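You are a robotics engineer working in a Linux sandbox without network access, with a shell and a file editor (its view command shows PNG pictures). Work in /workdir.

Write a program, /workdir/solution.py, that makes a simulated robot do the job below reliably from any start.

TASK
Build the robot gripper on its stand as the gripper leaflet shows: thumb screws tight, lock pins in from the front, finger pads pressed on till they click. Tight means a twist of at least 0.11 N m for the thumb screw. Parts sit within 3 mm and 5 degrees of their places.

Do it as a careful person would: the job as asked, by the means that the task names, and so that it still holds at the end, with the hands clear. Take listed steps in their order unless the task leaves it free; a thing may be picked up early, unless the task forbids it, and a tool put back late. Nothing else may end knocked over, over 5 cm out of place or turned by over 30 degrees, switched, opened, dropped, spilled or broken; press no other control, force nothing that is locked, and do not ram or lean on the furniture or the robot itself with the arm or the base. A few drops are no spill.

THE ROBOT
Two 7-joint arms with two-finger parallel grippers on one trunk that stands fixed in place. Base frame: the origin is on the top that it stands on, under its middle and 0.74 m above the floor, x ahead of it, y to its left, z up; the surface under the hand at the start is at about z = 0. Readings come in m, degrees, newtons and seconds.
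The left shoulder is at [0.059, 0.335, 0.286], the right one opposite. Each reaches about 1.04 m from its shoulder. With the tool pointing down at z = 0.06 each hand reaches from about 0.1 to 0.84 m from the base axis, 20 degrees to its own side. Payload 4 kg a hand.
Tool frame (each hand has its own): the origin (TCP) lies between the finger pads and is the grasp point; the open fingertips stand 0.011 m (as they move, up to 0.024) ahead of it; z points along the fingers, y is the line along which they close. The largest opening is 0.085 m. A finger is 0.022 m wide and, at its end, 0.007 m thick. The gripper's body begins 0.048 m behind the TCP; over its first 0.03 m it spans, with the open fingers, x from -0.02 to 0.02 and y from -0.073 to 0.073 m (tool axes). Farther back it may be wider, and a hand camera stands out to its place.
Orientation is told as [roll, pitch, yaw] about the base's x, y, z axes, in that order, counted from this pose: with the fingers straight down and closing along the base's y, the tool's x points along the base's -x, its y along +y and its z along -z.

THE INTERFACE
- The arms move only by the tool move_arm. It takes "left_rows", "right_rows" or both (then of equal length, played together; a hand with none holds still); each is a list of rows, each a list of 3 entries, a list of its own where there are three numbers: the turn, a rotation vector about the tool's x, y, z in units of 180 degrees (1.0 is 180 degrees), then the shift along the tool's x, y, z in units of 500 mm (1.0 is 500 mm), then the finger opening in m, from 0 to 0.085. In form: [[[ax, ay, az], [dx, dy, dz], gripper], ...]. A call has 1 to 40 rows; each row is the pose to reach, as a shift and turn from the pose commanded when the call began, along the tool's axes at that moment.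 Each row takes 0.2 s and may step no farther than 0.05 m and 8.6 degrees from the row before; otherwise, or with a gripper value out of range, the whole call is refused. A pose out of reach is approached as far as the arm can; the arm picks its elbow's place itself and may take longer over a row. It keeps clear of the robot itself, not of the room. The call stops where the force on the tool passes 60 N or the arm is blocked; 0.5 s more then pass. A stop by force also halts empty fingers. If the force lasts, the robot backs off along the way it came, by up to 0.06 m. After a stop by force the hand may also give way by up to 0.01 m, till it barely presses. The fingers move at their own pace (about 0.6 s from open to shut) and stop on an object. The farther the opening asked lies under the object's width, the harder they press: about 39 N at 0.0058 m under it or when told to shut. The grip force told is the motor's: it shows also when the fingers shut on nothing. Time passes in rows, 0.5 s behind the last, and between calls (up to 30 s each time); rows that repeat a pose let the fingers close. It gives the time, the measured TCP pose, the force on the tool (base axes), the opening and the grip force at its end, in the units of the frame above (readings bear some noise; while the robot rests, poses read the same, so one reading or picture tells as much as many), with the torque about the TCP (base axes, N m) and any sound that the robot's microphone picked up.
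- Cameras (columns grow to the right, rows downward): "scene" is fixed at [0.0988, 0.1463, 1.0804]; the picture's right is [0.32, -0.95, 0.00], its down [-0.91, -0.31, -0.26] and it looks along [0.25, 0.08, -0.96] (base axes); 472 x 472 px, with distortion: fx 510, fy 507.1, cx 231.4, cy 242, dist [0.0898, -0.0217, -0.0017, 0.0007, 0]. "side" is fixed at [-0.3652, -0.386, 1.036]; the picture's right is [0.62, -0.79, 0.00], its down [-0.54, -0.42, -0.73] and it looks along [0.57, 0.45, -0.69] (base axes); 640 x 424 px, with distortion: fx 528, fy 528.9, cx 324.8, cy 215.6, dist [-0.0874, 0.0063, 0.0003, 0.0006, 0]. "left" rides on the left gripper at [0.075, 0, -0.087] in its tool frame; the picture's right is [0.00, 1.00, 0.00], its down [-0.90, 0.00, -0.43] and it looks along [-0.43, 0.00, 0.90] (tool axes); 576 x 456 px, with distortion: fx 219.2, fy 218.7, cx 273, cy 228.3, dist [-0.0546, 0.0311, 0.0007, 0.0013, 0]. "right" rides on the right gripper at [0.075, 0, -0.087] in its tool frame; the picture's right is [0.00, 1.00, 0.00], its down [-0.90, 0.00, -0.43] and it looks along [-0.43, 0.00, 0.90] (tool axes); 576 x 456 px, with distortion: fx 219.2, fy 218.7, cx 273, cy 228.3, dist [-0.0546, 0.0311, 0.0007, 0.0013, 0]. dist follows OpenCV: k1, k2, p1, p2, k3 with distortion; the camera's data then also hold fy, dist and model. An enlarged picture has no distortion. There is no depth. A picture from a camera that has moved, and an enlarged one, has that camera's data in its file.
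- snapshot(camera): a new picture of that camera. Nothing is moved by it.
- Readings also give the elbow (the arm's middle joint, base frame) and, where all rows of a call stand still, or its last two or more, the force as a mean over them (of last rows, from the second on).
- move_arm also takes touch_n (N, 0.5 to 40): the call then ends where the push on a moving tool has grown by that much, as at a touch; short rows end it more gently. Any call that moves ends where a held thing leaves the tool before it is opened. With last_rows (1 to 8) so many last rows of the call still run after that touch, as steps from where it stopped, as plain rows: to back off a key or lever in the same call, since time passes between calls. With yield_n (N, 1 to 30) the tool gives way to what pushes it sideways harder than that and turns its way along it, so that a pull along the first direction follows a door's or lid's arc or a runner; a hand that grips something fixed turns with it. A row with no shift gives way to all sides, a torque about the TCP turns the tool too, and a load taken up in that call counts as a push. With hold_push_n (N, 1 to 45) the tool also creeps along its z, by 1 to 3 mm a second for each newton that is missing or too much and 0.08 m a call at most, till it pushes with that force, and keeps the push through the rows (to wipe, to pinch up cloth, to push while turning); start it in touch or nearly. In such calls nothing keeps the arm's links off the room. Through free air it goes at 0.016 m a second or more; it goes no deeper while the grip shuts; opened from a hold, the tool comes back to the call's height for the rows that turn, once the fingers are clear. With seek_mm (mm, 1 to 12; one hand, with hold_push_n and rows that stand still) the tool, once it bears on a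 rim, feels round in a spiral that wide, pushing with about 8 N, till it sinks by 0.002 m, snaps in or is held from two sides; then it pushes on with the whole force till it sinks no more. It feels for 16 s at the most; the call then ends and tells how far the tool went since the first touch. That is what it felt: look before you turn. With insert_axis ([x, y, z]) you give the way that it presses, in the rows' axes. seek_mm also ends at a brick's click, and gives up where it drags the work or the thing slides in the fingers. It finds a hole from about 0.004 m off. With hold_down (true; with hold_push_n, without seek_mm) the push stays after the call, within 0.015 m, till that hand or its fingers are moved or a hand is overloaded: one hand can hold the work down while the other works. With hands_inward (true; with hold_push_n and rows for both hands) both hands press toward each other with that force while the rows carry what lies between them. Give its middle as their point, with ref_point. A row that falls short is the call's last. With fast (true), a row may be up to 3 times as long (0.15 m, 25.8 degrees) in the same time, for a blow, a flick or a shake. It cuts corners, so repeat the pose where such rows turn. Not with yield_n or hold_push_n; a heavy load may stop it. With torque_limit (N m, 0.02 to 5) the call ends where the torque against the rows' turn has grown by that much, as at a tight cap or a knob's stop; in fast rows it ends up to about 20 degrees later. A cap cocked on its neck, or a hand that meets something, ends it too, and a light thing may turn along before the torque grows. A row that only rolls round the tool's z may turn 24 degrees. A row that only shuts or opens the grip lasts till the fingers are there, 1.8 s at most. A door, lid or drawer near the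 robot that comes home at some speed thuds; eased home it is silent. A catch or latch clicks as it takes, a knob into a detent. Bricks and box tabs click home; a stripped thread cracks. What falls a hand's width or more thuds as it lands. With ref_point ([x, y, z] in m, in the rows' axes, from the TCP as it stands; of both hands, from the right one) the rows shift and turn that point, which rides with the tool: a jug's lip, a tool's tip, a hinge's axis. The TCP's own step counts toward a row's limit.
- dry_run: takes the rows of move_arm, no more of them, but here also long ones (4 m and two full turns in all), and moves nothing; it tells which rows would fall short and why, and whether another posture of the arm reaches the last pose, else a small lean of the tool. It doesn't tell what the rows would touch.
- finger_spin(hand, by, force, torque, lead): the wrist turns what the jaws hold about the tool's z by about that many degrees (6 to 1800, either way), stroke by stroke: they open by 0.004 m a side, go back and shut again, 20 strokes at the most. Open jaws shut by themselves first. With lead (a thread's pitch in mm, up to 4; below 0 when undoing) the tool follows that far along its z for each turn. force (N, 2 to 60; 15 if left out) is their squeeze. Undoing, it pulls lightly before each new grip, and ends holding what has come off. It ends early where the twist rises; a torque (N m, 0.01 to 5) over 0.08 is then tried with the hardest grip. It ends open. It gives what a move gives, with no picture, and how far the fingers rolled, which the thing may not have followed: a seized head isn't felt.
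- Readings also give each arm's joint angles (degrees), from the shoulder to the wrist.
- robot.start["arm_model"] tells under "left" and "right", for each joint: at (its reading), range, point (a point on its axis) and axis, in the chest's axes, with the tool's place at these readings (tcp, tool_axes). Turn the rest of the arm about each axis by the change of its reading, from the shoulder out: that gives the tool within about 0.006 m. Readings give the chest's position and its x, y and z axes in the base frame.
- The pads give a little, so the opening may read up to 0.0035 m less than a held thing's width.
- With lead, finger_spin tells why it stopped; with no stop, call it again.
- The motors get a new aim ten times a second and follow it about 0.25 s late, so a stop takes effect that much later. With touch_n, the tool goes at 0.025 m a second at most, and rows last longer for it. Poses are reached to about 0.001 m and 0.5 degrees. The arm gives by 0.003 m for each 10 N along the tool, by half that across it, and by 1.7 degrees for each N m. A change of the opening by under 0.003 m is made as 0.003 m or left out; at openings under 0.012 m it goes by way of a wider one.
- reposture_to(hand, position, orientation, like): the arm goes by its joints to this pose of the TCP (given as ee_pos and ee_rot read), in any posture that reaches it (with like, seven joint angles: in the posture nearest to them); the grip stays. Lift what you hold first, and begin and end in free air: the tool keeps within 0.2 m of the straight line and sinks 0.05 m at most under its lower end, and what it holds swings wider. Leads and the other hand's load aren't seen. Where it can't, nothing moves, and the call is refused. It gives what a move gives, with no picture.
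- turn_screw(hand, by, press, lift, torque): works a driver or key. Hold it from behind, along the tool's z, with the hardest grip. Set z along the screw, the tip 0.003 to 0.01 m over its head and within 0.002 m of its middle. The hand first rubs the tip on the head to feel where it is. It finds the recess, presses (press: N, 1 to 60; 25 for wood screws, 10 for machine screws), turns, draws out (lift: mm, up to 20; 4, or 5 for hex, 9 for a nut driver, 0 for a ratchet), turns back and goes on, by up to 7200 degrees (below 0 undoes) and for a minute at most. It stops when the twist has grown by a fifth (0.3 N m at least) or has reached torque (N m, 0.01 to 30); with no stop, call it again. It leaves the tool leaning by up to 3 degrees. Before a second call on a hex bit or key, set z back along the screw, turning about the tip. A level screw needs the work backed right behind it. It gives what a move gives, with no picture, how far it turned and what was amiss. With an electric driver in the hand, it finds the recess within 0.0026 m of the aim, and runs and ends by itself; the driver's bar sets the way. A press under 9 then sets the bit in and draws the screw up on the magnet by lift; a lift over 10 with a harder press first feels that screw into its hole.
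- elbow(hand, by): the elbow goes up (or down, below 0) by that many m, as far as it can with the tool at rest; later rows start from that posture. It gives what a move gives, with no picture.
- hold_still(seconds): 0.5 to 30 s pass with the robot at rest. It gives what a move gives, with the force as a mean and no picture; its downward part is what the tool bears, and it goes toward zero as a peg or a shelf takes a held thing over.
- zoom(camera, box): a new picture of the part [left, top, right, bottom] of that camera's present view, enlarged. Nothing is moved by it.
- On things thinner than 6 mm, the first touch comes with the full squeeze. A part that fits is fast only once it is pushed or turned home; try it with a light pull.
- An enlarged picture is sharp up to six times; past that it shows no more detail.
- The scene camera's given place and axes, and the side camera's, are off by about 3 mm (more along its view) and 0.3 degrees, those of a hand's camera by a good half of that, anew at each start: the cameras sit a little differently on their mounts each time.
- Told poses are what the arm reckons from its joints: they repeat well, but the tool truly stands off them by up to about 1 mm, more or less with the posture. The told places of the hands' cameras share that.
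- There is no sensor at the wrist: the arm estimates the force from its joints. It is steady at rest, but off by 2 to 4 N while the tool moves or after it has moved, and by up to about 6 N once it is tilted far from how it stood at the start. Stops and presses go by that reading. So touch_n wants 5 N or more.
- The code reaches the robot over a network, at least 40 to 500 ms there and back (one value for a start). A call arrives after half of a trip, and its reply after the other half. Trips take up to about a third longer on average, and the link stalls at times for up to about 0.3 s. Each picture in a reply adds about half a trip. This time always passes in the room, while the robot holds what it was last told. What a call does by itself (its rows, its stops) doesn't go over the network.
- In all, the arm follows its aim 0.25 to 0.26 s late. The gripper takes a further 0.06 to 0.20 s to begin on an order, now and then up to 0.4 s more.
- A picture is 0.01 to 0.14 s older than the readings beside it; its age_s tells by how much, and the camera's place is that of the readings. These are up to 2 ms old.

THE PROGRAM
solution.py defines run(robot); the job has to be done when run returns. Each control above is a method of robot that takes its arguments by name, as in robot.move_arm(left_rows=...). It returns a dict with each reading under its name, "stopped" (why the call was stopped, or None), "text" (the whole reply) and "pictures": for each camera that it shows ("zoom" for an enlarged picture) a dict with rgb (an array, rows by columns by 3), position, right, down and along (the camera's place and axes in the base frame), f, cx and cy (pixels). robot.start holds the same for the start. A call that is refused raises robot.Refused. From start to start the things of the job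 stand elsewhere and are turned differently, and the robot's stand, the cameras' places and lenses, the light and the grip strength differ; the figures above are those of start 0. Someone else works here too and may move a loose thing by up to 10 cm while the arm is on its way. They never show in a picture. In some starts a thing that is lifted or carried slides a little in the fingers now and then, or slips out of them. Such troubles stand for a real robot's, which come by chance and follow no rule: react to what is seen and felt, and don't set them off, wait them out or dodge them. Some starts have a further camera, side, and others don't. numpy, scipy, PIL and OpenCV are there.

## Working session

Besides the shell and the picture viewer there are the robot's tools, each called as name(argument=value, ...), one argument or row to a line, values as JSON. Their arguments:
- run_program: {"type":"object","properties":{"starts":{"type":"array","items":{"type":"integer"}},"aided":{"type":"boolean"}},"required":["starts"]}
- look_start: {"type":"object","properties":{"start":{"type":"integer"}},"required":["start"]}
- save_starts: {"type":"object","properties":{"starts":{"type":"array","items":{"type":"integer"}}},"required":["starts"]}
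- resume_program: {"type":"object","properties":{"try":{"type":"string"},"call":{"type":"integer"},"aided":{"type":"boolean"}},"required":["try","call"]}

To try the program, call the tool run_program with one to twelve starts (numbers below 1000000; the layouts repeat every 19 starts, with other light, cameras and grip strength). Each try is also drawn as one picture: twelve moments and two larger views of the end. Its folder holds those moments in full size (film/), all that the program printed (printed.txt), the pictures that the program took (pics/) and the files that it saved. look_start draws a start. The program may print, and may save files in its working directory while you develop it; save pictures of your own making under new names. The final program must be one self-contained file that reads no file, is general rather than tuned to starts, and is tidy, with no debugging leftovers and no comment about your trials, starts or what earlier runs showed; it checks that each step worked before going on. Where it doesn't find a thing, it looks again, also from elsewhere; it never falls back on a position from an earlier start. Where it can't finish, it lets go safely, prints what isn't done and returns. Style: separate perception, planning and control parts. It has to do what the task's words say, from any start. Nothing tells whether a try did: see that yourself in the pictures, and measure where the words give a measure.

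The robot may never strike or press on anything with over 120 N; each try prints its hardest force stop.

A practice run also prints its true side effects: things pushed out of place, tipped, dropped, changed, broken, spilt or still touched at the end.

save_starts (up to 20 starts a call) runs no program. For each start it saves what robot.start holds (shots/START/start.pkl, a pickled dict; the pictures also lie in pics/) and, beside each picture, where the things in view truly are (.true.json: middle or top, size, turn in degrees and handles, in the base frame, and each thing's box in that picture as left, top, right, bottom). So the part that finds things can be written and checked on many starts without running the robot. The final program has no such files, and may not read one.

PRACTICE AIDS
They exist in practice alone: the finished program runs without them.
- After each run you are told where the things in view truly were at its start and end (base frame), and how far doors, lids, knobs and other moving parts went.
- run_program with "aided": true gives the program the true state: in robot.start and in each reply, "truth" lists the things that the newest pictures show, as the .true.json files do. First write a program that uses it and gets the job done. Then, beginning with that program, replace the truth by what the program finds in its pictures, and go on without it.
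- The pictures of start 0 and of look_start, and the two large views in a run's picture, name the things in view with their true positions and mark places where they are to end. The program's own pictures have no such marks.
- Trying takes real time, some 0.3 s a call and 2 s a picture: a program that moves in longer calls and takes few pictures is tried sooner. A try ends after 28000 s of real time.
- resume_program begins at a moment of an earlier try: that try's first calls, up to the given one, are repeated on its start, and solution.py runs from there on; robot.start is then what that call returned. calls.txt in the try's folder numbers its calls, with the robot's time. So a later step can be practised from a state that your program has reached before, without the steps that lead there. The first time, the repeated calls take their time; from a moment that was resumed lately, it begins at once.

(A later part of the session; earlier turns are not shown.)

```bash
cd /workdir; cat dev/pic; sed -n '/lock pin 0/,/Trying again/p' runs/042_start1013/log.txt | cut -c1-200 | head -80; grep -n "PIN" dev/m11_parts.py dev/m12_kinds.py dev/m22_scene.py | cut -c1-220
```

```text
#!/usr/bin/env python
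# usage: pic run n1,n2 [cols scale] : the program's pictures by call number
import sys,glob,re,cv2,numpy as np,os
run=sys.argv[1]; ns=[int(x) for x in sys.argv[2].split(',') if x]; cols=int(sys.argv[3]) if len(sys.argv)>3 else 3; k=float(sys.argv[4]) if len(sys.argv)>4 else .75
calls=[int(m) for m in re.findall(r'^#(\d+) zoom',open(f'/workdir/runs/{run}/log.txt').read(),re.M)]
fs=sorted(glob.glob(f'/workdir/runs/{run}/pics/*_zoom.png'),key=lambda f:int(os.path.basename(f).split('_')[0]))[-len(calls):]
if len(fs)!=len(calls): print('counts differ',len(fs),len(calls))
ims=[]
for n in ns:
    im=cv2.imread(fs[calls.index(n)]); cv2.putText(im,str(n),(4,18),0,.7,(0,255,255),2); ims.append(cv2.resize(im,None,fx=k,fy=k,interpolation=cv2.INTER_AREA))
h=max(i.shape[0] for i in ims);w=max(i.shape[1] for i in ims); cols=min(cols,len(ims))
M=np.zeros((h*((len(ims)+cols-1)//cols),w*cols,3),np.uint8)
for k,i in enumerate(ims): M[k//cols*h:k//cols*h+i.shape[0],k%cols*w:k%cols*w+i.shape[1]]=i
cv2.imwrite('/workdir/tmp/a.png',M)
  * found lock pin 0.8038 <210.77 -187.94 25.68 | 66.6 -75.2 -74.0>
  * found lock pin 0.8327 <242.42 280.71 25.79 | 75.3 -60.9 -59.8>
  * found thumb screw 0.8869 <258.01 -304.07 9.41 | -0.1 -0.5 -97.1>
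  * found thumb screw 0.8696 <324.80 186.65 9.36 | 0.0 0.1 -78.0>
  * found sensor 0.7871 <251.34 -355.43 8.06 | -0.2 -0.0 -97.0>
  * found sensor 0.8015 <335.71 135.43 8.04 | -0.2 -0.3 -77.8>
  * found cover 0.8947 <320.84 -313.68 15.68 | 0.7 -0.7 -97.1>
  * found finger pad 0.8887 <210.77 -320.15 8.13 | -1.2 0.1 155.3>
  * found finger pad 0.8871 <274.86 119.54 8.14 | -0.9 0.4 112.0>
  * found pinion 0.8075 <274.40 31.48 0.02 | -0.1 -0.1 0.3>
  * found wrist camera 0.9028 <149.05 -247.85 15.74 | 49.8 -111.3 -102.0>
  * found finger 0.7908 <379.66 302.74 8.07 | 0.0 0.3 -61.9>
  * found finger 0.7557 <341.03 -183.23 8.09 | 0.0 0.3 -96.9>
  * found rack 0.7669 <207.60 -111.25 0.11 | 0.6 0.1 165.5>
  * found rack 0.7413 <542.87 277.64 0.53 | 1.3 -0.2 39.4>
==== pinion 0 (state_59) cpu 109
== plan pinion right w=14.0 tilt 0>0 to=seat grip <0.00 0.00 38.99 | 127.3 -127.3 0.0> 2.5s
#60 repo r   > 273.9 32.0 220.1 | 0.0 0.0 150.5 F -1.1 1.0 0.2 w85.1 q=[60, 20, 1, 99, 0, 61, -88] 
#61 move r n1 d0.0 g25  > 274.2 31.7 219.7 | 0.1 0.0 150.4 F -0.6 1.0 0.1 w24.8  
#62 zoom
  . pinion n=1 e=0.83 p=0.96 s=1.00 by <0.58 -0.88 -0.41 | 0.2 0.1 -0.0>
  . pinion n=1 e=0.83 p=0.96 s=1.00 by <-0.06 0.04 -0.29 | 0.0 0.0 0.0>
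  . pinion n=1 e=0.82 p=0.96 s=1.00 by <-0.03 0.03 -0.13 | 0.1 0.0 -0.0>
#63 move r n4 d121.7 g25  > 274.9 30.0 97.9 | 0.2 0.0 150.4 F -2.6 -1.3 0.2 w24.8  
#64 zoom
  . pinion n=2 e=0.86 p=1.00 s=1.00 by <-0.09 -0.22 -0.28 | 0.0 0.0 -0.0>
  . pinion n=2 e=0.86 p=1.00 s=1.00 by <-0.05 0.03 -0.14 | -0.0 -0.0 0.0>
  . pinion n=1 e=0.90 p=1.00 s=1.00 by <0.01 -0.05 0.03 | -0.0 -0.0 0.0>
#65 move r n1 d30.4 g25  > 274.5 30.0 67.6 | 0.1 0.0 150.4 F -1.5 -0.9 0.7 w24.8  
#66 move r n8 d30.0 g25 touch=8 > 274.6 30.3 37.7 | 0.1 0.0 150.4 F 0.4 -0.8 0.7 w24.8  
#67 zoom
  . pinion n=3 e=0.87 p=1.00 s=1.00 by <0.15 0.19 0.80 | 0.0 0.0 0.0>
  . pinion n=3 e=0.87 p=1.00 s=1.00 by <0.09 -0.05 0.19 | 0.0 0.0 0.0>
  . pinion n=1 e=0.90 p=1.00 s=0.97 by <-0.06 0.13 0.00 | 0.0 0.0 -0.0>
#68 move r n1 d1.0 g25  > 274.4 30.4 39.1 | 0.1 0.0 150.4 F 0.5 -0.4 0.5 w24.8  
#69 move r n1 d0.0 g0  > 274.5 30.4 39.1 | 0.1 0.0 150.4 F 0.6 -0.7 1.0 w13.1  
#70 zoom
#71 move r n4 d20.0 g0 touch=25 > 275.0 30.6 58.9 | 0.0 0.0 150.4 F -1.1 0.1 -1.4 w13.1  
#72 zoom
  * like 0.8782
  . held <-0.35 -0.12 -0.13 | 0.3 -0.3 -0.2>
#73 move r n3 d90.1 g0  > 275.5 29.9 149.9 | 0.1 0.0 150.4 F -1.3 -0.9 -0.6 w13.1  
#74 repo r   > 357.9 -38.8 220.3 | 0.0 0.0 -150.1 F -1.0 -1.6 -1.7 w13.1 q=[44, 20, 0, 99, 0, 61, -14] 
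#75 zoom
  * like 0.9389
#76 zoom
  . housing n=1 e=0.78 p=0.95 s=0.74 by <0.64 0.54 -0.07 | -0.1 0.1 -0.1>
#77 move r n3 d104.3 g0  > 358.6 -40.7 115.2 | 0.0 0.0 -150.1 F -1.0 -0.2 0.6 w13.1  
#78 zoom
  * like 0.9806
#79 zoom
  . housing n=2 e=0.72 p=1.00 s=0.31 by <0.30 0.05 -0.42 | -0.2 0.1 -0.0>
#80 move r n1 d4.4 g0  > 358.4 -40.7 110.9 | 0.0 0.0 -150.2 F -1.5 -0.5 0.7 w13.1  
#81 move r n11 d15.5 g0 touch=6 > 358.4 -40.3 97.1 | 0.0 0.0 -150.2 F -1.8 -0.9 4.6 w13.1  
  * touch 0.0003022 <0.24 0.00 0.30 | 0.1 0.1 0.1>
  * end 0.0003022 <0.24 0.00 0.30 | 0.1 0.1 0.1>
#82 move r n1 d0.0 g19  > 358.2 -40.4 95.7 | 0.0 0.0 -150.2 F -0.7 -1.1 1.4 w19.1  
#83 zoom
#84 move r n3 d20.0 g19  > 358.3 -40.4 116.4 | 0.0 0.1 -150.2 F -0.3 -1.0 -0.5 w19.6  
#85 move r n1 d40.0 g19  > 358.2 -41.3 155.4 | 0.0 0.1 -150.2 F 0.9 0.9 0.3 w19.1  
#86 zoom
#87 move r n2 d64.2 g19  > 358.0 -40.7 220.3 | 0.0 0.1 -150.2 F -1.5 0.3 -0.1 w19.6  
#88 repo r   > 398.1 -328.5 791.6 | -28.0 61.6 149.0 F -0.5 1.1 1.2 w19.1 q=[0, -20, 0, 60, 0, 75, -14] 
#89 repo l   > 329.7 -94.3 236.6 | 20.0 -20.9 -0.9 F 1.6 -0.4 1.0 w85.1 q=[71, 38, -3, 72, 27, 85, 98] 
#90 move l n1 d0.0 g85  > 330.1 -94.1 237.1 | 19.9 -20.9 -0.8 F 1.8 -0.5 1.3 w85.1  
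#91 zoom
  . housing n=1 e=0.87 p=0.96 s=0.95 by <0.25 0.19 0.13 | -0.2 -0.0 0.2>
#92 repo l   > 296.7 -37.9 239.5 | 16.0 -23.2 -63.4 F 1.5 0.0 -1.2 w85.1 q=[67, 9, -4, 117, 33, 37, 146] 
#93 move l n1 d0.0 g85  > 296.8 -38.0 239.4 | 16.0 -23.2 -63.4 F 1.4 0.3 -1.4 w85.1  
#94 zoom
  . housing n=1 e=0.86 p=1.00 s=0.95 by <0.19 0.34 -0.36 | -0.2 0.1 0.0>
  * seated pinion 0.8163 1.001 1
  * misfit <0.03 0.37 0.11 | 0.4 0.1 5.2>
==== rack 0 (state_94) cpu 118
== plan rack left w=11.9 tilt 0>0 to=seat grip <0.00 0.00 39.51 | 127.3 127.3 0.0> 1.6s
#95 repo l   > 208.4 -111.3 219.7 | 0.2 0.3 75.3 F 0.8 1.9 1.2 w85.1 q=[70, 26, -2, 90, 0, 64, 33] 
#96 move l n1 d0.0 g23  > 208.4 -111.2 219.6 | 0.2 0.3 75.3 F 0.8 1.9 1.0 w23.2  
#97 zoom
  . rack n=1 e=0.80 p=1.00 s=1.00 by <-0.03 0.79 0.16 | -0.0 0.4 0.2>
  . rack n=1 e=0.80 p=1.00 s=1.00 by <-0.01 -0.00 -0.04 | 0.0 0.0 0.0>
dev/m12_kinds.py:89:PINION = Kind("pinion", pinion_shape(), 12,
dev/m12_kinds.py:105:PIN = Kind("lock pin", pin_shape(), 24,
dev/m12_kinds.py:118:STEPS = (PINION, RACK, COVER, SCREW, FINGER, PIN, PAD, SENSOR, CAMERA)
dev/m12_kinds.py:119:JAW_PARTS, PITCH_RADIUS, BACKLASH, FINGER_PLAY = (RACK, FINGER, PIN, PAD), 12 * MM, 0.9 * MM, 0.45 * MM
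dev/m12_kinds.py:120:HOLDER_SEATS = {PIN: seat(-79, -58, 25.8) @ pose(rotation=turn(X, 90.9)), SCREW: seat(30, 4, 9.5),
dev/m22_scene.py:74:        if kind is PINION:
dev/m22_scene.py:99:        return [Seat(HOLDERS, board, HOLDER_SEATS[kind], 0) for board in self.boards if kind in (PIN, SCREW, SENSOR)]
dev/m22_scene.py:266:                  PINION: [pose(rotation=turn(Z, yaw)) for yaw in (0, 10, -10)]}.get(kind, [pose()])
```

```bash
cd /workdir; sed -n '/^==== lock pin 0/,/^==== lock pin 1/p' runs/042_start1013/log.txt | cut -c1-170 | head -75; sed -n 100,110p dev/m12_kinds.py; grep -n "def pin_shape" -A8 dev/m11_parts.py;  grep -n "def finger_shape" -A22 dev/m11_parts.py
```

```text
==== lock pin 0 (state_397) cpu 169
== plan lock pin left w=12.8 tilt 1>15 to=seat grip <0.00 -21.51 18.00 | -69.3 69.3 69.3> 0.8s
#398 repo r   > 398.4 -328.5 791.8 | 47.0 51.8 -126.3 F -1.0 1.7 -0.1 w85.1 q=[1, -20, 0, 60, 1, 75, 30] 
#399 repo l   > 470.6 9.1 525.3 | 11.3 30.8 164.4 F 3.1 -0.2 2.2 w84.9 q=[36, 7, -2, 68, 1, 73, -20] 
#400 repo l   > 191.1 -185.8 219.8 | 0.0 0.9 173.2 F 1.8 -1.0 1.3 w84.9 q=[76, 34, -1, 76, 1, 70, -70] 
#401 move l n1 d0.0 g24  > 191.0 -185.8 220.2 | 0.1 0.9 173.2 F 1.7 -1.3 1.7 w23.2  
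#402 zoom
  . pin n=1 e=0.85 p=0.93 s=0.46 by <0.83 -0.30 -0.73 | 0.4 -0.4 0.0>
  . pin n=1 e=0.83 p=0.93 s=0.46 by <0.80 -0.34 -0.70 | 0.0 -0.1 -0.0>
  . pin n=1 e=0.85 p=0.93 s=0.46 by <0.03 -0.11 -0.00 | 0.1 -0.3 -0.0>
#403 move l n3 d113.5 g24  > 192.1 -187.1 107.2 | 0.1 0.9 173.2 F 1.7 -0.5 0.0 w23.2  
#404 zoom
  . pin n=2 e=0.89 p=0.86 s=0.45 by <0.61 -0.24 0.20 | 0.5 -0.2 0.0>
  . pin n=2 e=0.89 p=0.86 s=0.45 by <0.60 -0.23 0.18 | 0.0 -0.0 0.0>
  . pin n=1 e=0.94 p=0.91 s=0.41 by <0.14 -0.05 0.06 | 0.1 0.0 0.0>
#405 move l n1 d30.2 g24  > 192.1 -187.4 76.4 | 0.0 0.9 173.2 F 1.2 0.4 1.7 w23.2  
#406 move l n8 d30.0 g24 touch=8 > 193.0 -186.6 45.7 | 0.0 0.9 173.2 F 2.1 -0.1 0.8 w23.2  
#407 zoom
  . pin n=3 e=0.76 p=0.91 s=0.45 by <-0.43 -0.53 0.22 | 0.9 0.8 -0.0>
  . pin n=3 e=0.76 p=0.91 s=0.45 by <-0.36 -0.44 0.11 | 0.0 -0.0 -0.0>
  . pin n=1 e=0.93 p=0.91 s=0.37 by <-0.79 -0.06 0.08 | 0.1 0.0 -0.0>
#408 move l n1 d0.6 g24  > 193.3 -187.1 46.6 | 0.1 0.9 173.2 F 2.1 0.7 0.9 w23.2  
#409 move l n1 d0.0 g12  > 193.3 -186.8 46.5 | 0.0 0.9 172.7 F 2.3 0.1 1.7 w12.9  
#410 zoom
#411 move l n6 d16.5 g12  > 176.5 -184.4 45.7 | 0.1 0.9 172.6 F 1.8 -0.6 2.7 w12.9  
#412 zoom
#413 move l n6 d16.5 g12  > 159.4 -182.9 45.7 | 0.1 0.9 172.6 F 3.8 -0.6 -0.4 w12.9  
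#414 move l n1 d0.0 g0  > 159.7 -182.8 45.4 | 0.1 0.9 173.0 F 3.3 -0.5 1.0 w12.9  
#415 zoom
  * like 0.9667
  . held <-0.09 -0.02 0.03 | 0.0 -0.1 -0.0>
#416 move l n2 d72.0 g0  > 160.0 -182.6 117.5 | 0.1 0.9 173.0 F 1.3 -1.2 0.5 w12.9  
#417 repo l   > 294.2 -0.7 220.4 | 14.8 -0.1 179.8 F 0.4 -1.1 1.3 w12.9 q=[46, 12, -1, 113, -14, 46, -38] 
#418 zoom
  * like 0.9585
#419 zoom
  . finger n=1 e=0.91 p=1.00 s=0.68 by <0.58 0.87 -0.05 | -0.1 -0.2 -0.2>
#420 move l n3 d113.7 g0  > 296.1 -1.1 107.5 | 15.3 0.0 179.8 F 1.1 1.2 1.9 w12.9  
#421 zoom
  * like 0.9484
#422 zoom
  . finger n=2 e=0.90 p=0.95 s=0.68 by <-0.02 0.10 0.04 | -0.1 -0.0 -0.2>
#423 move l n1 d4.2 g0  > 299.7 -0.5 106.3 | 15.3 0.0 179.8 F -0.1 -0.1 0.9 w12.9  
#424 move l n6 d8.5 g0 touch=6 > 301.5 -0.3 106.2 | 15.1 -0.7 179.3 F -1.7 -1.0 -0.5 w12.9  STOP row 6 touch
  * touch 0.02771 <0.16 0.39 27.71 | 0.6 0.2 -0.1>
#425 move l n1 d1.3 g0  > 300.6 -0.6 106.4 | 15.1 -0.1 179.9 F 0.8 -0.7 1.3 w12.9  
#426 zoom
  * like 0.7568
#427 move l n1 d1.5 g0  > 300.0 -0.5 105.1 | 15.0 0.3 179.8 F 1.8 -0.4 2.6 w12.9  
#428 move l n6 d8.5 g0 touch=6 > 301.1 -0.1 104.8 | 15.0 0.2 179.8 F 0.6 -0.6 1.4 w12.9  STOP row 5 touch
  * touch 0.02772 <0.39 -0.25 27.72 | -0.4 -0.1 -0.2>
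#429 move l n1 d1.3 g0  > 300.5 -0.6 105.4 | 15.1 0.4 179.8 F 2.4 -0.9 1.2 w12.9  
#430 zoom
  * like 0.2991
  * like 0.8723
  . held <-0.51 0.06 -0.12 | -0.0 -0.1 0.1>
#431 move l n1 d2.8 g0  > 300.9 0.2 107.5 | 15.6 -0.2 179.9 F 1.8 0.6 1.2 w12.9  
#432 move l n6 d8.5 g0 touch=6 > 301.4 0.5 107.5 | 15.5 -0.4 179.5 F -0.3 0.7 0.4 w12.9  STOP row 5 touch
  * touch 0.02821 <-0.83 -0.07 28.21 | 0.3 0.1 0.4>
#433 move l n1 d0.8 g0  > 301.3 0.3 107.6 | 15.5 0.0 180.0 F -0.8 -0.1 1.3 w12.9  
#434 zoom
  * like 0.9216
#435 move l n1 d2.4 g0  > 301.1 -1.6 107.4 | 14.9 0.0 180.0 F -0.3 0.6 1.1 w12.9  
#436 move l n6 d8.5 g0 touch=6 > 301.7 -1.8 107.3 | 14.8 -0.1 180.0 F 0.4 -0.8 -0.1 w12.9  STOP row 6 touch
  * touch 0.02773 <0.23 -0.17 27.73 | -0.2 -0.3 -0.3>
#437 move l n1 d1.3 g0  > 300.9 -1.8 107.4 | 14.8 0.0 -180.0 F 2.6 0.3 1.0 w12.9  
#438 zoom
  * like 0.2725
  * like 0.7943
  . held <-0.41 0.04 -0.06 | -0.0 -0.1 0.1>
#439 move l n1 d1.7 g0  > 301.0 -0.4 108.6 | 15.3 0.0 180.0 F 1.8 -2.5 -1.8 w12.9  
#440 move l n6 d8.5 g0 touch=6 > 301.9 -0.5 107.8 | 15.2 -0.4 179.7 F -0.2 -1.5 0.3 w12.9  STOP row 5 touch
  * touch 0.02813 <-0.14 0.28 28.13 | 0.3 0.0 0.1>
#441 move l n1 d0.9 g0  > 301.8 -0.5 107.9 | 15.2 0.1 179.7 F -0.6 -1.0 0.0 w12.9  
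#442 zoom
             seat_pair(64, 0, -6.2), COVER, 11, 5, 5)
FINGER = Kind("finger", finger_shape(), 1,
              [(((2, 21), 18.8, (36, 50)), 1, 0), (((11, 18.9), 13, (50.2, 67.5)), 0, 0.5),
               ((20, 25.8, (2, 23)), 1, 1)],
              seat_pair(35, 0, 6), RACK, 19, 10)
PIN = Kind("lock pin", pin_shape(), 24,
           [((12.8, 3, (1, 15)), 0, 0)],
           [seat(x, -12.4, 14.85) @ pose(rotation=turn(X, 90)) for x in (-35, 35)], FINGER, 27, 9, snaps=3)
PAD = Kind("finger pad", pad_shape(), 2,
           [((14.7, 18, (2, 20.5)), 0, 0), ((12, 20.9, (2, 20.5)), 1, 0.2)],
           seat_pair(20.05, 0, 55.8), FINGER, 18, 32, snaps=3)
81:def pin_shape():
82-    """A lock pin: origin under its head, which is up."""
83-    return Shape([Solid(lathe((2.9, -27), (5, -24.5), (5, 0)), "steel"),
84-                  Solid(lathe((10.8, 0), (12.8, 1), (12.8, 14.6), (11.9, 15.65), (9.8, 16.1)), "red")], 1.0)
85-
86-
87-def pad_shape():
88-    return Shape([Solid(block(14.7, 20.9, (0, 22)), "orange", 1.8), Solid(block(8, 14, (0, 18)), "hole")], 1.0, True)
89-
72:def finger_shape():
73-    """A finger: origin under its socket, cranked toward x."""
74-    shank = np.vstack([block(19.6, 18.8, (24.3, 24.4)), block((8.4, 21.5), 18.8, (45, 50.2))])
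75-    return Shape([Solid(block(22, 25.8, (0, 24.4)), "steel", 1.8), Solid(shank, "steel", 0.5),
76-                  Solid(block((11, 18.9), 13.9, (50.2, 68.3)), "steel", 1.4),
77-                  Solid(block(12.5, 16.5, (0, 19)), "hole"),
78-                  Solid(cross_rod(5.4, (-12.9, 12.9), (0, 9.5)), "hole")])
79-
80-
81-def pin_shape():
82-    """A lock pin: origin under its head, which is up."""
83-    return Shape([Solid(lathe((2.9, -27), (5, -24.5), (5, 0)), "steel"),
84-                  Solid(lathe((10.8, 0), (12.8, 1), (12.8, 14.6), (11.9, 15.65), (9.8, 16.1)), "red")], 1.0)
85-
86-
87-def pad_shape():
88-    return Shape([Solid(block(14.7, 20.9, (0, 22)), "orange", 1.8), Solid(block(8, 14, (0, 18)), "hole")], 1.0, True)
89-
90-
91-def sensor_shape():
92-    return Shape([Solid(block(12, 10, (0, 40)), "yellow", 1.2), Solid(rod(7.5, (40, 49)), "steel")], 1.0)
93-
94-
```

```bash
cd /workdir; dev/pic 042_start1013 419,422,426,434,442,446 3 0.9; sed -n '/^==== lock pin 0/,/^==== lock pin 1/p' runs/042_start1013/log.txt | cut -c1-170 | grep -v '^#.*\(move\|repo\|zoom\)' | sed -n 60,200p
```

```text
!! Trying again: the lock pin doesn't go in.
  * like 0.95
  * like 0.9287
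  . pin n=2 e=0.71 p=0.96 s=1.00 by <0.49 2.44 -3.74 | -0.1 0.4 0.1>
  . pin n=1 e=0.69 p=0.96 s=1.00 by <-0.05 0.17 0.01 | -0.1 0.1 0.0>
== plan lock pin right w=12.8 tilt 24>7 to=bench grip <0.00 -21.51 5.00 | -69.3 69.3 69.3> 2.0s
  . pin n=1 e=0.68 p=0.83 s=1.00 by <-0.35 0.38 -1.00 | 0.6 0.4 0.1>
  . pin n=1 e=0.68 p=0.83 s=1.00 by <-0.00 -0.00 -0.01 | 0.1 0.0 -0.0>
  . pin n=2 e=0.69 p=0.83 s=1.00 by <-0.01 0.24 0.10 | 0.3 0.2 0.1>
  . pin n=1 e=0.71 p=0.83 s=1.00 by <0.02 0.13 0.04 | -0.0 0.2 0.0>
  . pin n=3 e=0.66 p=0.96 s=1.00 by <0.10 -0.25 0.17 | 1.1 -0.0 -0.0>
  . pin n=1 e=0.67 p=0.83 s=1.00 by <0.07 -0.16 0.29 | 0.2 0.0 0.0>
  * like 0.8926
  . held <0.21 0.02 0.09 | -0.0 -0.1 0.0>
  * like 0.7724
  * like 0.8639
  . pin n=2 e=0.81 p=0.92 s=1.00 by <-0.57 0.87 2.63 | -2.0 1.0 -0.0>
  . pin n=2 e=0.80 p=0.92 s=1.00 by <0.01 1.17 0.58 | 0.0 0.3 0.0>
  . pin n=1 e=0.83 p=0.92 s=1.00 by <-0.12 0.25 -0.07 | -0.2 0.0 0.0>
== plan lock pin right w=12.8 tilt 8>15 to=seat grip <0.00 -21.51 18.00 | -69.3 -69.3 -69.3> 0.7s
  . pin n=1 e=0.70 p=0.96 s=1.00 by <-0.02 0.23 1.56 | -0.0 -0.7 0.2>
  . pin n=1 e=0.70 p=0.96 s=1.00 by <0.05 0.17 0.00 | -0.1 -0.5 0.0>
  . pin n=1 e=0.69 p=0.96 s=1.00 by <0.09 0.04 0.01 | 0.3 -0.6 0.0>
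  . pin n=2 e=0.77 p=0.96 s=1.00 by <0.16 0.04 -0.57 | -0.2 1.0 0.2>
  . pin n=2 e=0.78 p=0.96 s=1.00 by <0.00 0.03 0.01 | 0.0 0.1 0.0>
  . pin n=1 e=0.85 p=1.00 s=1.00 by <0.04 0.08 -0.18 | -0.1 0.2 0.0>
  . pin n=3 e=0.77 p=0.96 s=1.00 by <-0.23 -0.28 -0.30 | -0.2 0.1 0.2>
  . pin n=3 e=0.77 p=0.96 s=1.00 by <-0.00 -0.15 0.14 | 0.0 0.0 0.0>
  . pin n=1 e=0.86 p=0.92 s=1.00 by <-0.10 0.14 -0.39 | -0.0 0.1 -0.0>
  * like 0.6819
  * like 0.1703
  . held <-2.18 0.00 2.34 | -0.0 -1.0 -0.1> True
  * like 0.9349
  . finger n=1 e=0.86 p=0.92 s=0.29 by <0.21 -0.14 -0.00 | -0.1 -0.1 -0.1>
  * like 0.969
  . finger n=2 e=0.85 p=1.00 s=0.29 by <-0.09 0.08 0.21 | -0.1 -0.0 -0.2>
  * touch 0.02422 <-0.41 0.43 24.22 | -0.0 -0.2 -0.2>
  * like 0.8692
  * touch 0.02443 <0.81 -0.87 24.43 | -0.0 0.2 0.3>
  * like 0.8574
  * touch 0.02441 <-0.50 1.15 24.41 | 0.2 0.3 -0.1>
  * like 0.7697
  * touch 0.0245 <0.19 -0.25 24.50 | 0.2 -0.3 -0.2>
  * like 0.7423
  * touch 0.02429 <0.20 -0.31 24.29 | -0.1 0.2 -0.1>
  * like 0.6926
  * like 0.8598
  . held <-0.08 -0.01 -0.06 | 0.0 -0.1 0.0>
  * touch 0.02431 <-0.10 0.18 24.31 | 0.1 -0.3 -0.1>
  * like 0.9565
  * touch 0.0241 <-0.14 0.58 24.10 | 0.1 0.2 0.4>
  * like 0.9555
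  * end 0.02866 <-2.17 0.91 28.66 | 0.0 0.3 0.4>
  * like 0.9377
  * like 0.9337
  . finger n=1 e=0.86 p=0.92 s=0.31 by <0.56 -0.04 -0.02 | -0.0 -0.2 0.3>
  * like 0.9635
  . finger n=2 e=0.82 p=1.00 s=0.31 by <0.10 0.11 0.18 | 0.1 -0.0 0.2>
  * touch 0.02442 <0.29 0.25 24.42 | 0.2 -0.1 -0.0>
  * like 0.966
  * touch 0.02411 <-0.08 0.12 24.11 | 0.4 -0.3 0.1>
  * like 0.9634
  * touch 0.02415 <-0.53 -0.14 24.15 | -0.2 0.1 0.2>
  * like 0.9413
  * touch 0.0238 <0.21 0.97 23.80 | 0.1 0.0 -0.2>
  * like 0.9085
  * touch 0.02376 <0.09 -0.91 23.76 | 0.3 0.0 -0.1>
  * like 0.8614
  * touch 0.02388 <0.12 0.52 23.88 | -0.6 0.0 -0.1>
  * like 0.7749
  * touch 0.02384 <-0.18 -0.80 23.84 | 0.2 0.0 -0.0>
  * like 0.734
  * end 0.0289 <-1.45 0.02 28.90 | 0.1 0.0 -0.1>
  * like 0.7774
  * like 0.7731
  . finger n=1 e=0.88 p=0.91 s=0.29 by <0.21 -0.11 -0.01 | -0.1 -0.1 -0.0>
  * like 0.7088
  . finger n=2 e=0.83 p=1.00 s=0.29 by <0.09 -0.17 -0.36 | -0.1 -0.0 -0.1>
  * touch 0.0231 <0.32 -0.04 23.10 | 0.1 -0.3 0.1>
  * like 0.7125
  * touch 0.02283 <0.18 0.90 22.83 | 0.2 -0.4 0.3>
  * press 0.0005954 7.299 0
  * press 0.0015 10.4 0
  * push 0.02144 <0.20 0.59 21.44 | 0.2 -0.1 0.0>
  * end 0.02144 <0.20 0.59 21.44 | 0.2 -0.1 0.0>
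  * like 0.7685
!! Trying again: the lock pin doesn't go in.
  * like 0.7678
  * like 0.7577
  . pin n=2 e=0.76 p=0.96 s=1.00 by <5.35 -1.10 0.50 | -0.9 -1.3 -0.0>
  . pin n=2 e=0.76 p=0.96 s=1.00 by <0.02 -0.43 0.38 | 0.0 0.1 -0.0>
  . pin n=1 e=0.86 p=0.96 s=1.00 by <-0.73 0.25 0.26 | -0.6 -0.4 0.0>
== plan lock pin right w=12.8 tilt 8>0 to=seat grip <0.00 -21.51 18.00 | -69.3 69.3 69.3> 0.6s
  . pin n=1 e=0.81 p=0.96 s=1.00 by <-0.28 0.27 0.62 | -0.9 -0.2 -0.1>
  . pin n=1 e=0.80 p=0.96 s=1.00 by <0.03 0.18 0.03 | -0.0 -0.1 -0.0>
  . pin n=1 e=0.81 p=0.96 s=1.00 by <0.02 0.10 0.02 | -0.2 0.0 -0.0>
  . pin n=2 e=0.82 p=0.96 s=1.00 by <-0.30 0.45 0.42 | -0.7 0.1 -0.0>
  . pin n=2 e=0.83 p=0.96 s=1.00 by <0.06 0.28 0.08 | -0.0 -0.0 0.0>
  . pin n=1 e=0.85 p=0.96 s=1.00 by <-0.02 0.07 0.08 | -0.0 -0.0 0.0>
  . pin n=3 e=0.72 p=0.96 s=1.00 by <0.49 -0.41 0.06 | -0.4 -0.3 -0.1>
  . pin n=3 e=0.73 p=0.96 s=1.00 by <-0.06 -0.15 -0.10 | 0.0 0.0 -0.0>
  . pin n=1 e=0.82 p=1.00 s=1.00 by <0.31 -0.12 0.24 | 0.1 0.1 0.0>
  * like 0.9071
  . held <-0.26 0.09 -0.07 | -0.0 -0.3 0.2>
  * like 0.9527
  . finger n=1 e=0.85 p=0.95 s=0.82 by <1.35 1.10 0.05 | -0.0 -0.1 -0.3>
  * like 0.9515
  . finger n=2 e=0.85 p=1.00 s=0.88 by <-0.24 0.03 -0.11 | -0.2 -0.1 -0.2>
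  * touch 0.02826 <-0.12 0.11 28.26 | 0.1 -0.2 0.2>
  * like 0.8974
  * touch 0.02035 <0.32 0.68 20.35 | 0.1 0.3 0.1>
  * like 0.8945
  * touch 0.000488 <0.18 0.45 0.49 | 0.2 0.3 0.1>
  * press -0.00122 10.4 0
  * push 0.0005549 <0.08 2.32 0.55 | 0.1 0.3 0.1>
  * end 0.0005549 <0.08 2.32 0.55 | 0.1 0.3 0.1>
  . housing n=1 e=0.78 p=0.91 s=0.56 by <-0.02 0.27 -0.99 | -0.1 0.1 0.2>
  . housing n=1 e=0.80 p=1.00 s=0.53 by <0.25 0.28 -0.59 | -0.1 0.0 0.1>
  * seated lock pin 0.8611 0.876 0.4674
  * misfit <0.28 -0.02 -1.00 | -0.0 -0.0 0.0>
  * closed 0.001557
==== lock pin 1 (state_679) cpu 190
```

View /workdir/tmp/a.png

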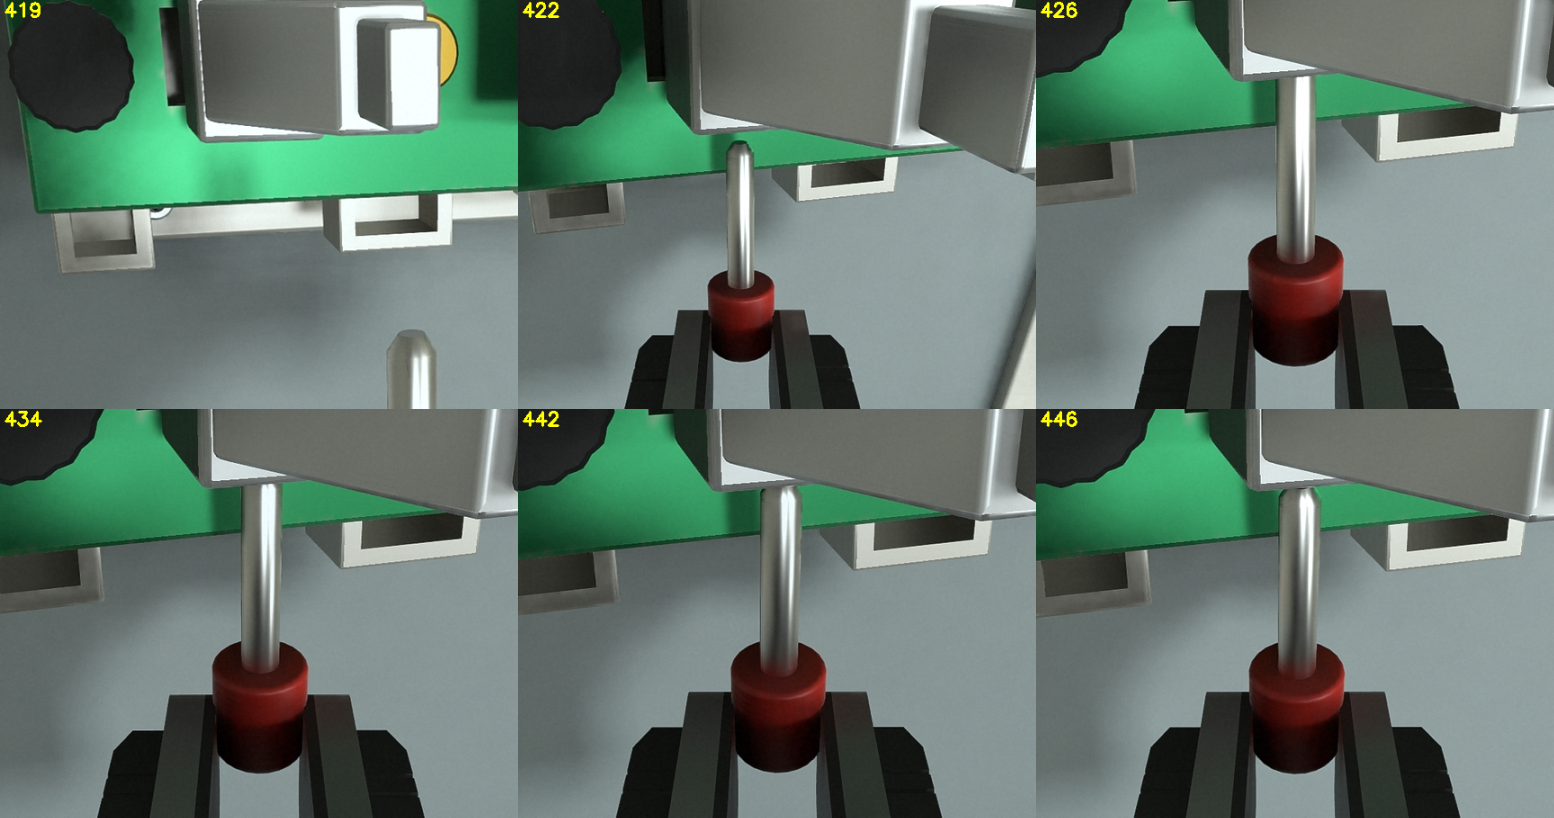

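```bash
cd /workdir; sed -n '/^==== lock pin 0/,/^==== lock pin 1/p' runs/042_start1013/log.txt | cut -c1-170 | tail -48; ls runs/042_start1013; cat tmp/pinstat.py
```

```text
#650 move r n2 d71.3 g0  > 197.6 -9.7 116.9 | -7.5 0.0 -170.3 F -2.2 -0.5 1.1 w12.9  
#651 repo r   > 293.9 -6.0 220.2 | -0.2 0.1 -179.8 F -1.8 -2.1 -1.8 w12.9 q=[54, 18, 0, 103, 0, 60, -54] 
#652 zoom
  * like 0.9527
#653 zoom
  . finger n=1 e=0.85 p=0.95 s=0.82 by <1.35 1.10 0.05 | -0.0 -0.1 -0.3>
#654 move r n3 d113.9 g0  > 295.0 -6.3 106.2 | 0.1 0.4 179.8 F -2.5 -1.5 0.6 w12.9  
#655 zoom
  * like 0.9515
#656 zoom
  . finger n=2 e=0.85 p=1.00 s=0.88 by <-0.24 0.03 -0.11 | -0.2 -0.1 -0.2>
#657 move r n1 d4.1 g0  > 299.4 -6.2 106.4 | 0.1 0.3 179.7 F -2.5 -1.6 -0.4 w12.9  
#658 move r n6 d8.5 g0 touch=6 > 300.2 -6.6 106.1 | 0.3 0.0 179.9 F -3.3 -2.3 0.7 w12.9  STOP row 5 touch
  * touch 0.02826 <-0.12 0.11 28.26 | 0.1 -0.2 0.2>
#659 move r n1 d0.7 g0  > 300.1 -6.6 106.0 | 0.2 0.0 179.9 F -3.2 -2.4 1.0 w12.9  
#660 zoom
  * like 0.8974
#661 move r n1 d1.6 g0  > 300.2 -6.3 104.6 | 0.2 0.1 179.3 F -2.0 -2.8 1.9 w12.9  
#662 move r n6 d8.5 g0 touch=6 > 308.1 -6.1 103.8 | 0.2 0.0 179.4 F -2.1 -1.7 2.5 w12.9  
  * touch 0.02035 <0.32 0.68 20.35 | 0.1 0.3 0.1>
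#663 zoom
  * like 0.8945
#664 move r n15 d21.5 g0 touch=6 > 328.0 -6.4 104.0 | 0.2 -0.1 179.4 F -5.8 -1.1 1.9 w12.9  
  * touch 0.000488 <0.18 0.45 0.49 | 0.2 0.3 0.1>
#665 move r n4 d3.0 g0  > 328.2 -6.4 104.0 | 0.3 -0.4 179.6 F -10.4 -1.4 3.4 w12.9  
  * press -0.00122 10.4 0
#666 move r n3 d4.2 g0  > 327.9 -6.5 103.8 | 0.2 0.0 179.4 F -4.1 -0.8 0.6 w12.9  
  * push 0.0005549 <0.08 2.32 0.55 | 0.1 0.3 0.1>
  * end 0.0005549 <0.08 2.32 0.55 | 0.1 0.3 0.1>
#667 move r n1 d0.0 g18  > 328.3 -6.8 104.9 | 0.2 0.0 179.4 F -3.6 -1.1 0.4 w17.7  
#668 zoom
#669 move r n2 d20.0 g18  > 328.1 -6.6 124.8 | 0.1 0.1 179.4 F -1.9 -1.3 -1.5 w17.7  
#670 move r n2 d40.0 g18  > 328.2 -7.0 164.6 | 0.1 0.1 179.4 F -2.3 -0.3 -1.1 w17.7  
#671 zoom
#672 move r n2 d55.6 g18  > 328.0 -6.7 219.9 | -0.1 0.2 179.4 F -1.6 -1.4 0.9 w17.7  
#673 repo r   > 398.4 -328.7 792.0 | -59.0 34.8 109.1 F -1.5 0.8 0.2 w17.7 q=[-1, -20, 0, 60, -1, 75, -50] 
#674 repo l   > 319.3 -64.3 243.2 | 2.2 -27.0 31.1 F 1.5 -0.9 0.7 w23.9 q=[73, 30, 0, 84, 26, 76, 67] 
#675 move l n1 d0.0 g85  > 319.5 -64.1 242.7 | 2.3 -26.9 31.1 F 1.5 -1.3 1.1 w85.1  
#676 zoom
  . housing n=1 e=0.78 p=0.91 s=0.56 by <-0.02 0.27 -0.99 | -0.1 0.1 0.2>
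#677 repo l   > 330.5 14.8 237.3 | -19.9 -20.9 1.2 F 1.5 -2.6 -0.3 w85.1 q=[49, 3, -3, 126, 10, 23, 122] 
#678 move l n1 d0.0 g85  > 330.5 14.5 237.1 | -19.8 -20.9 1.2 F 1.3 -2.7 -0.2 w85.1  
#679 zoom
  . housing n=1 e=0.80 p=1.00 s=0.53 by <0.25 0.28 -0.59 | -0.1 0.0 0.1>
  * seated lock pin 0.8611 0.876 0.4674
  * misfit <0.28 -0.02 -1.00 | -0.0 -0.0 0.0>
  * closed 0.001557
==== lock pin 1 (state_679) cpu 190
built.py
calls.txt
dump
film
film.png
log.txt
ov
pics
printed.txt
solution.py
state_130.pkl
state_168.pkl
state_210.pkl
state_264.pkl
state_318.pkl
state_357.pkl
state_397.pkl
state_59.pkl
state_679.pkl
state_723.pkl
state_762.pkl
state_803.pkl
state_837.pkl
state_871.pkl
state_94.pkl
import re,glob,numpy as np
rows=[]
for f in sorted(glob.glob('/workdir/runs/03[14]*/log.txt')+glob.glob('/workdir/runs/028*/log.txt')):
    txt=open(f).read()
    for sec in re.split(r'^==== ',txt,flags=re.M):
        if not sec.startswith('lock pin'): continue
        first=sec.split('* touch')[0]
        fits=re.findall(r'\. finger n=\d.*by <(\S+) (\S+) (\S+) \|',first)
        s=np.array(fits,float).sum(0) if fits else None
        mis=re.findall(r'misfit <(\S+) (\S+) (\S+) \|',sec)
        t=re.findall(r'\* touch (\S+) <(\S+) (\S+) ',sec)
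        held=re.findall(r'\. held <(\S+) (\S+) (\S+) \| (\S+) (\S+) (\S+)>',first)
        tilt=re.search(r'tilt (\S+)',sec).group(1)
        print(f[14:26],sec[9],tilt,'finger',None if s is None else s.round(2),'mis',mis[:1],'touch',[(round(float(a)*1e3,1),b,c) for a,b,c in t[:3]],held[:1])
```

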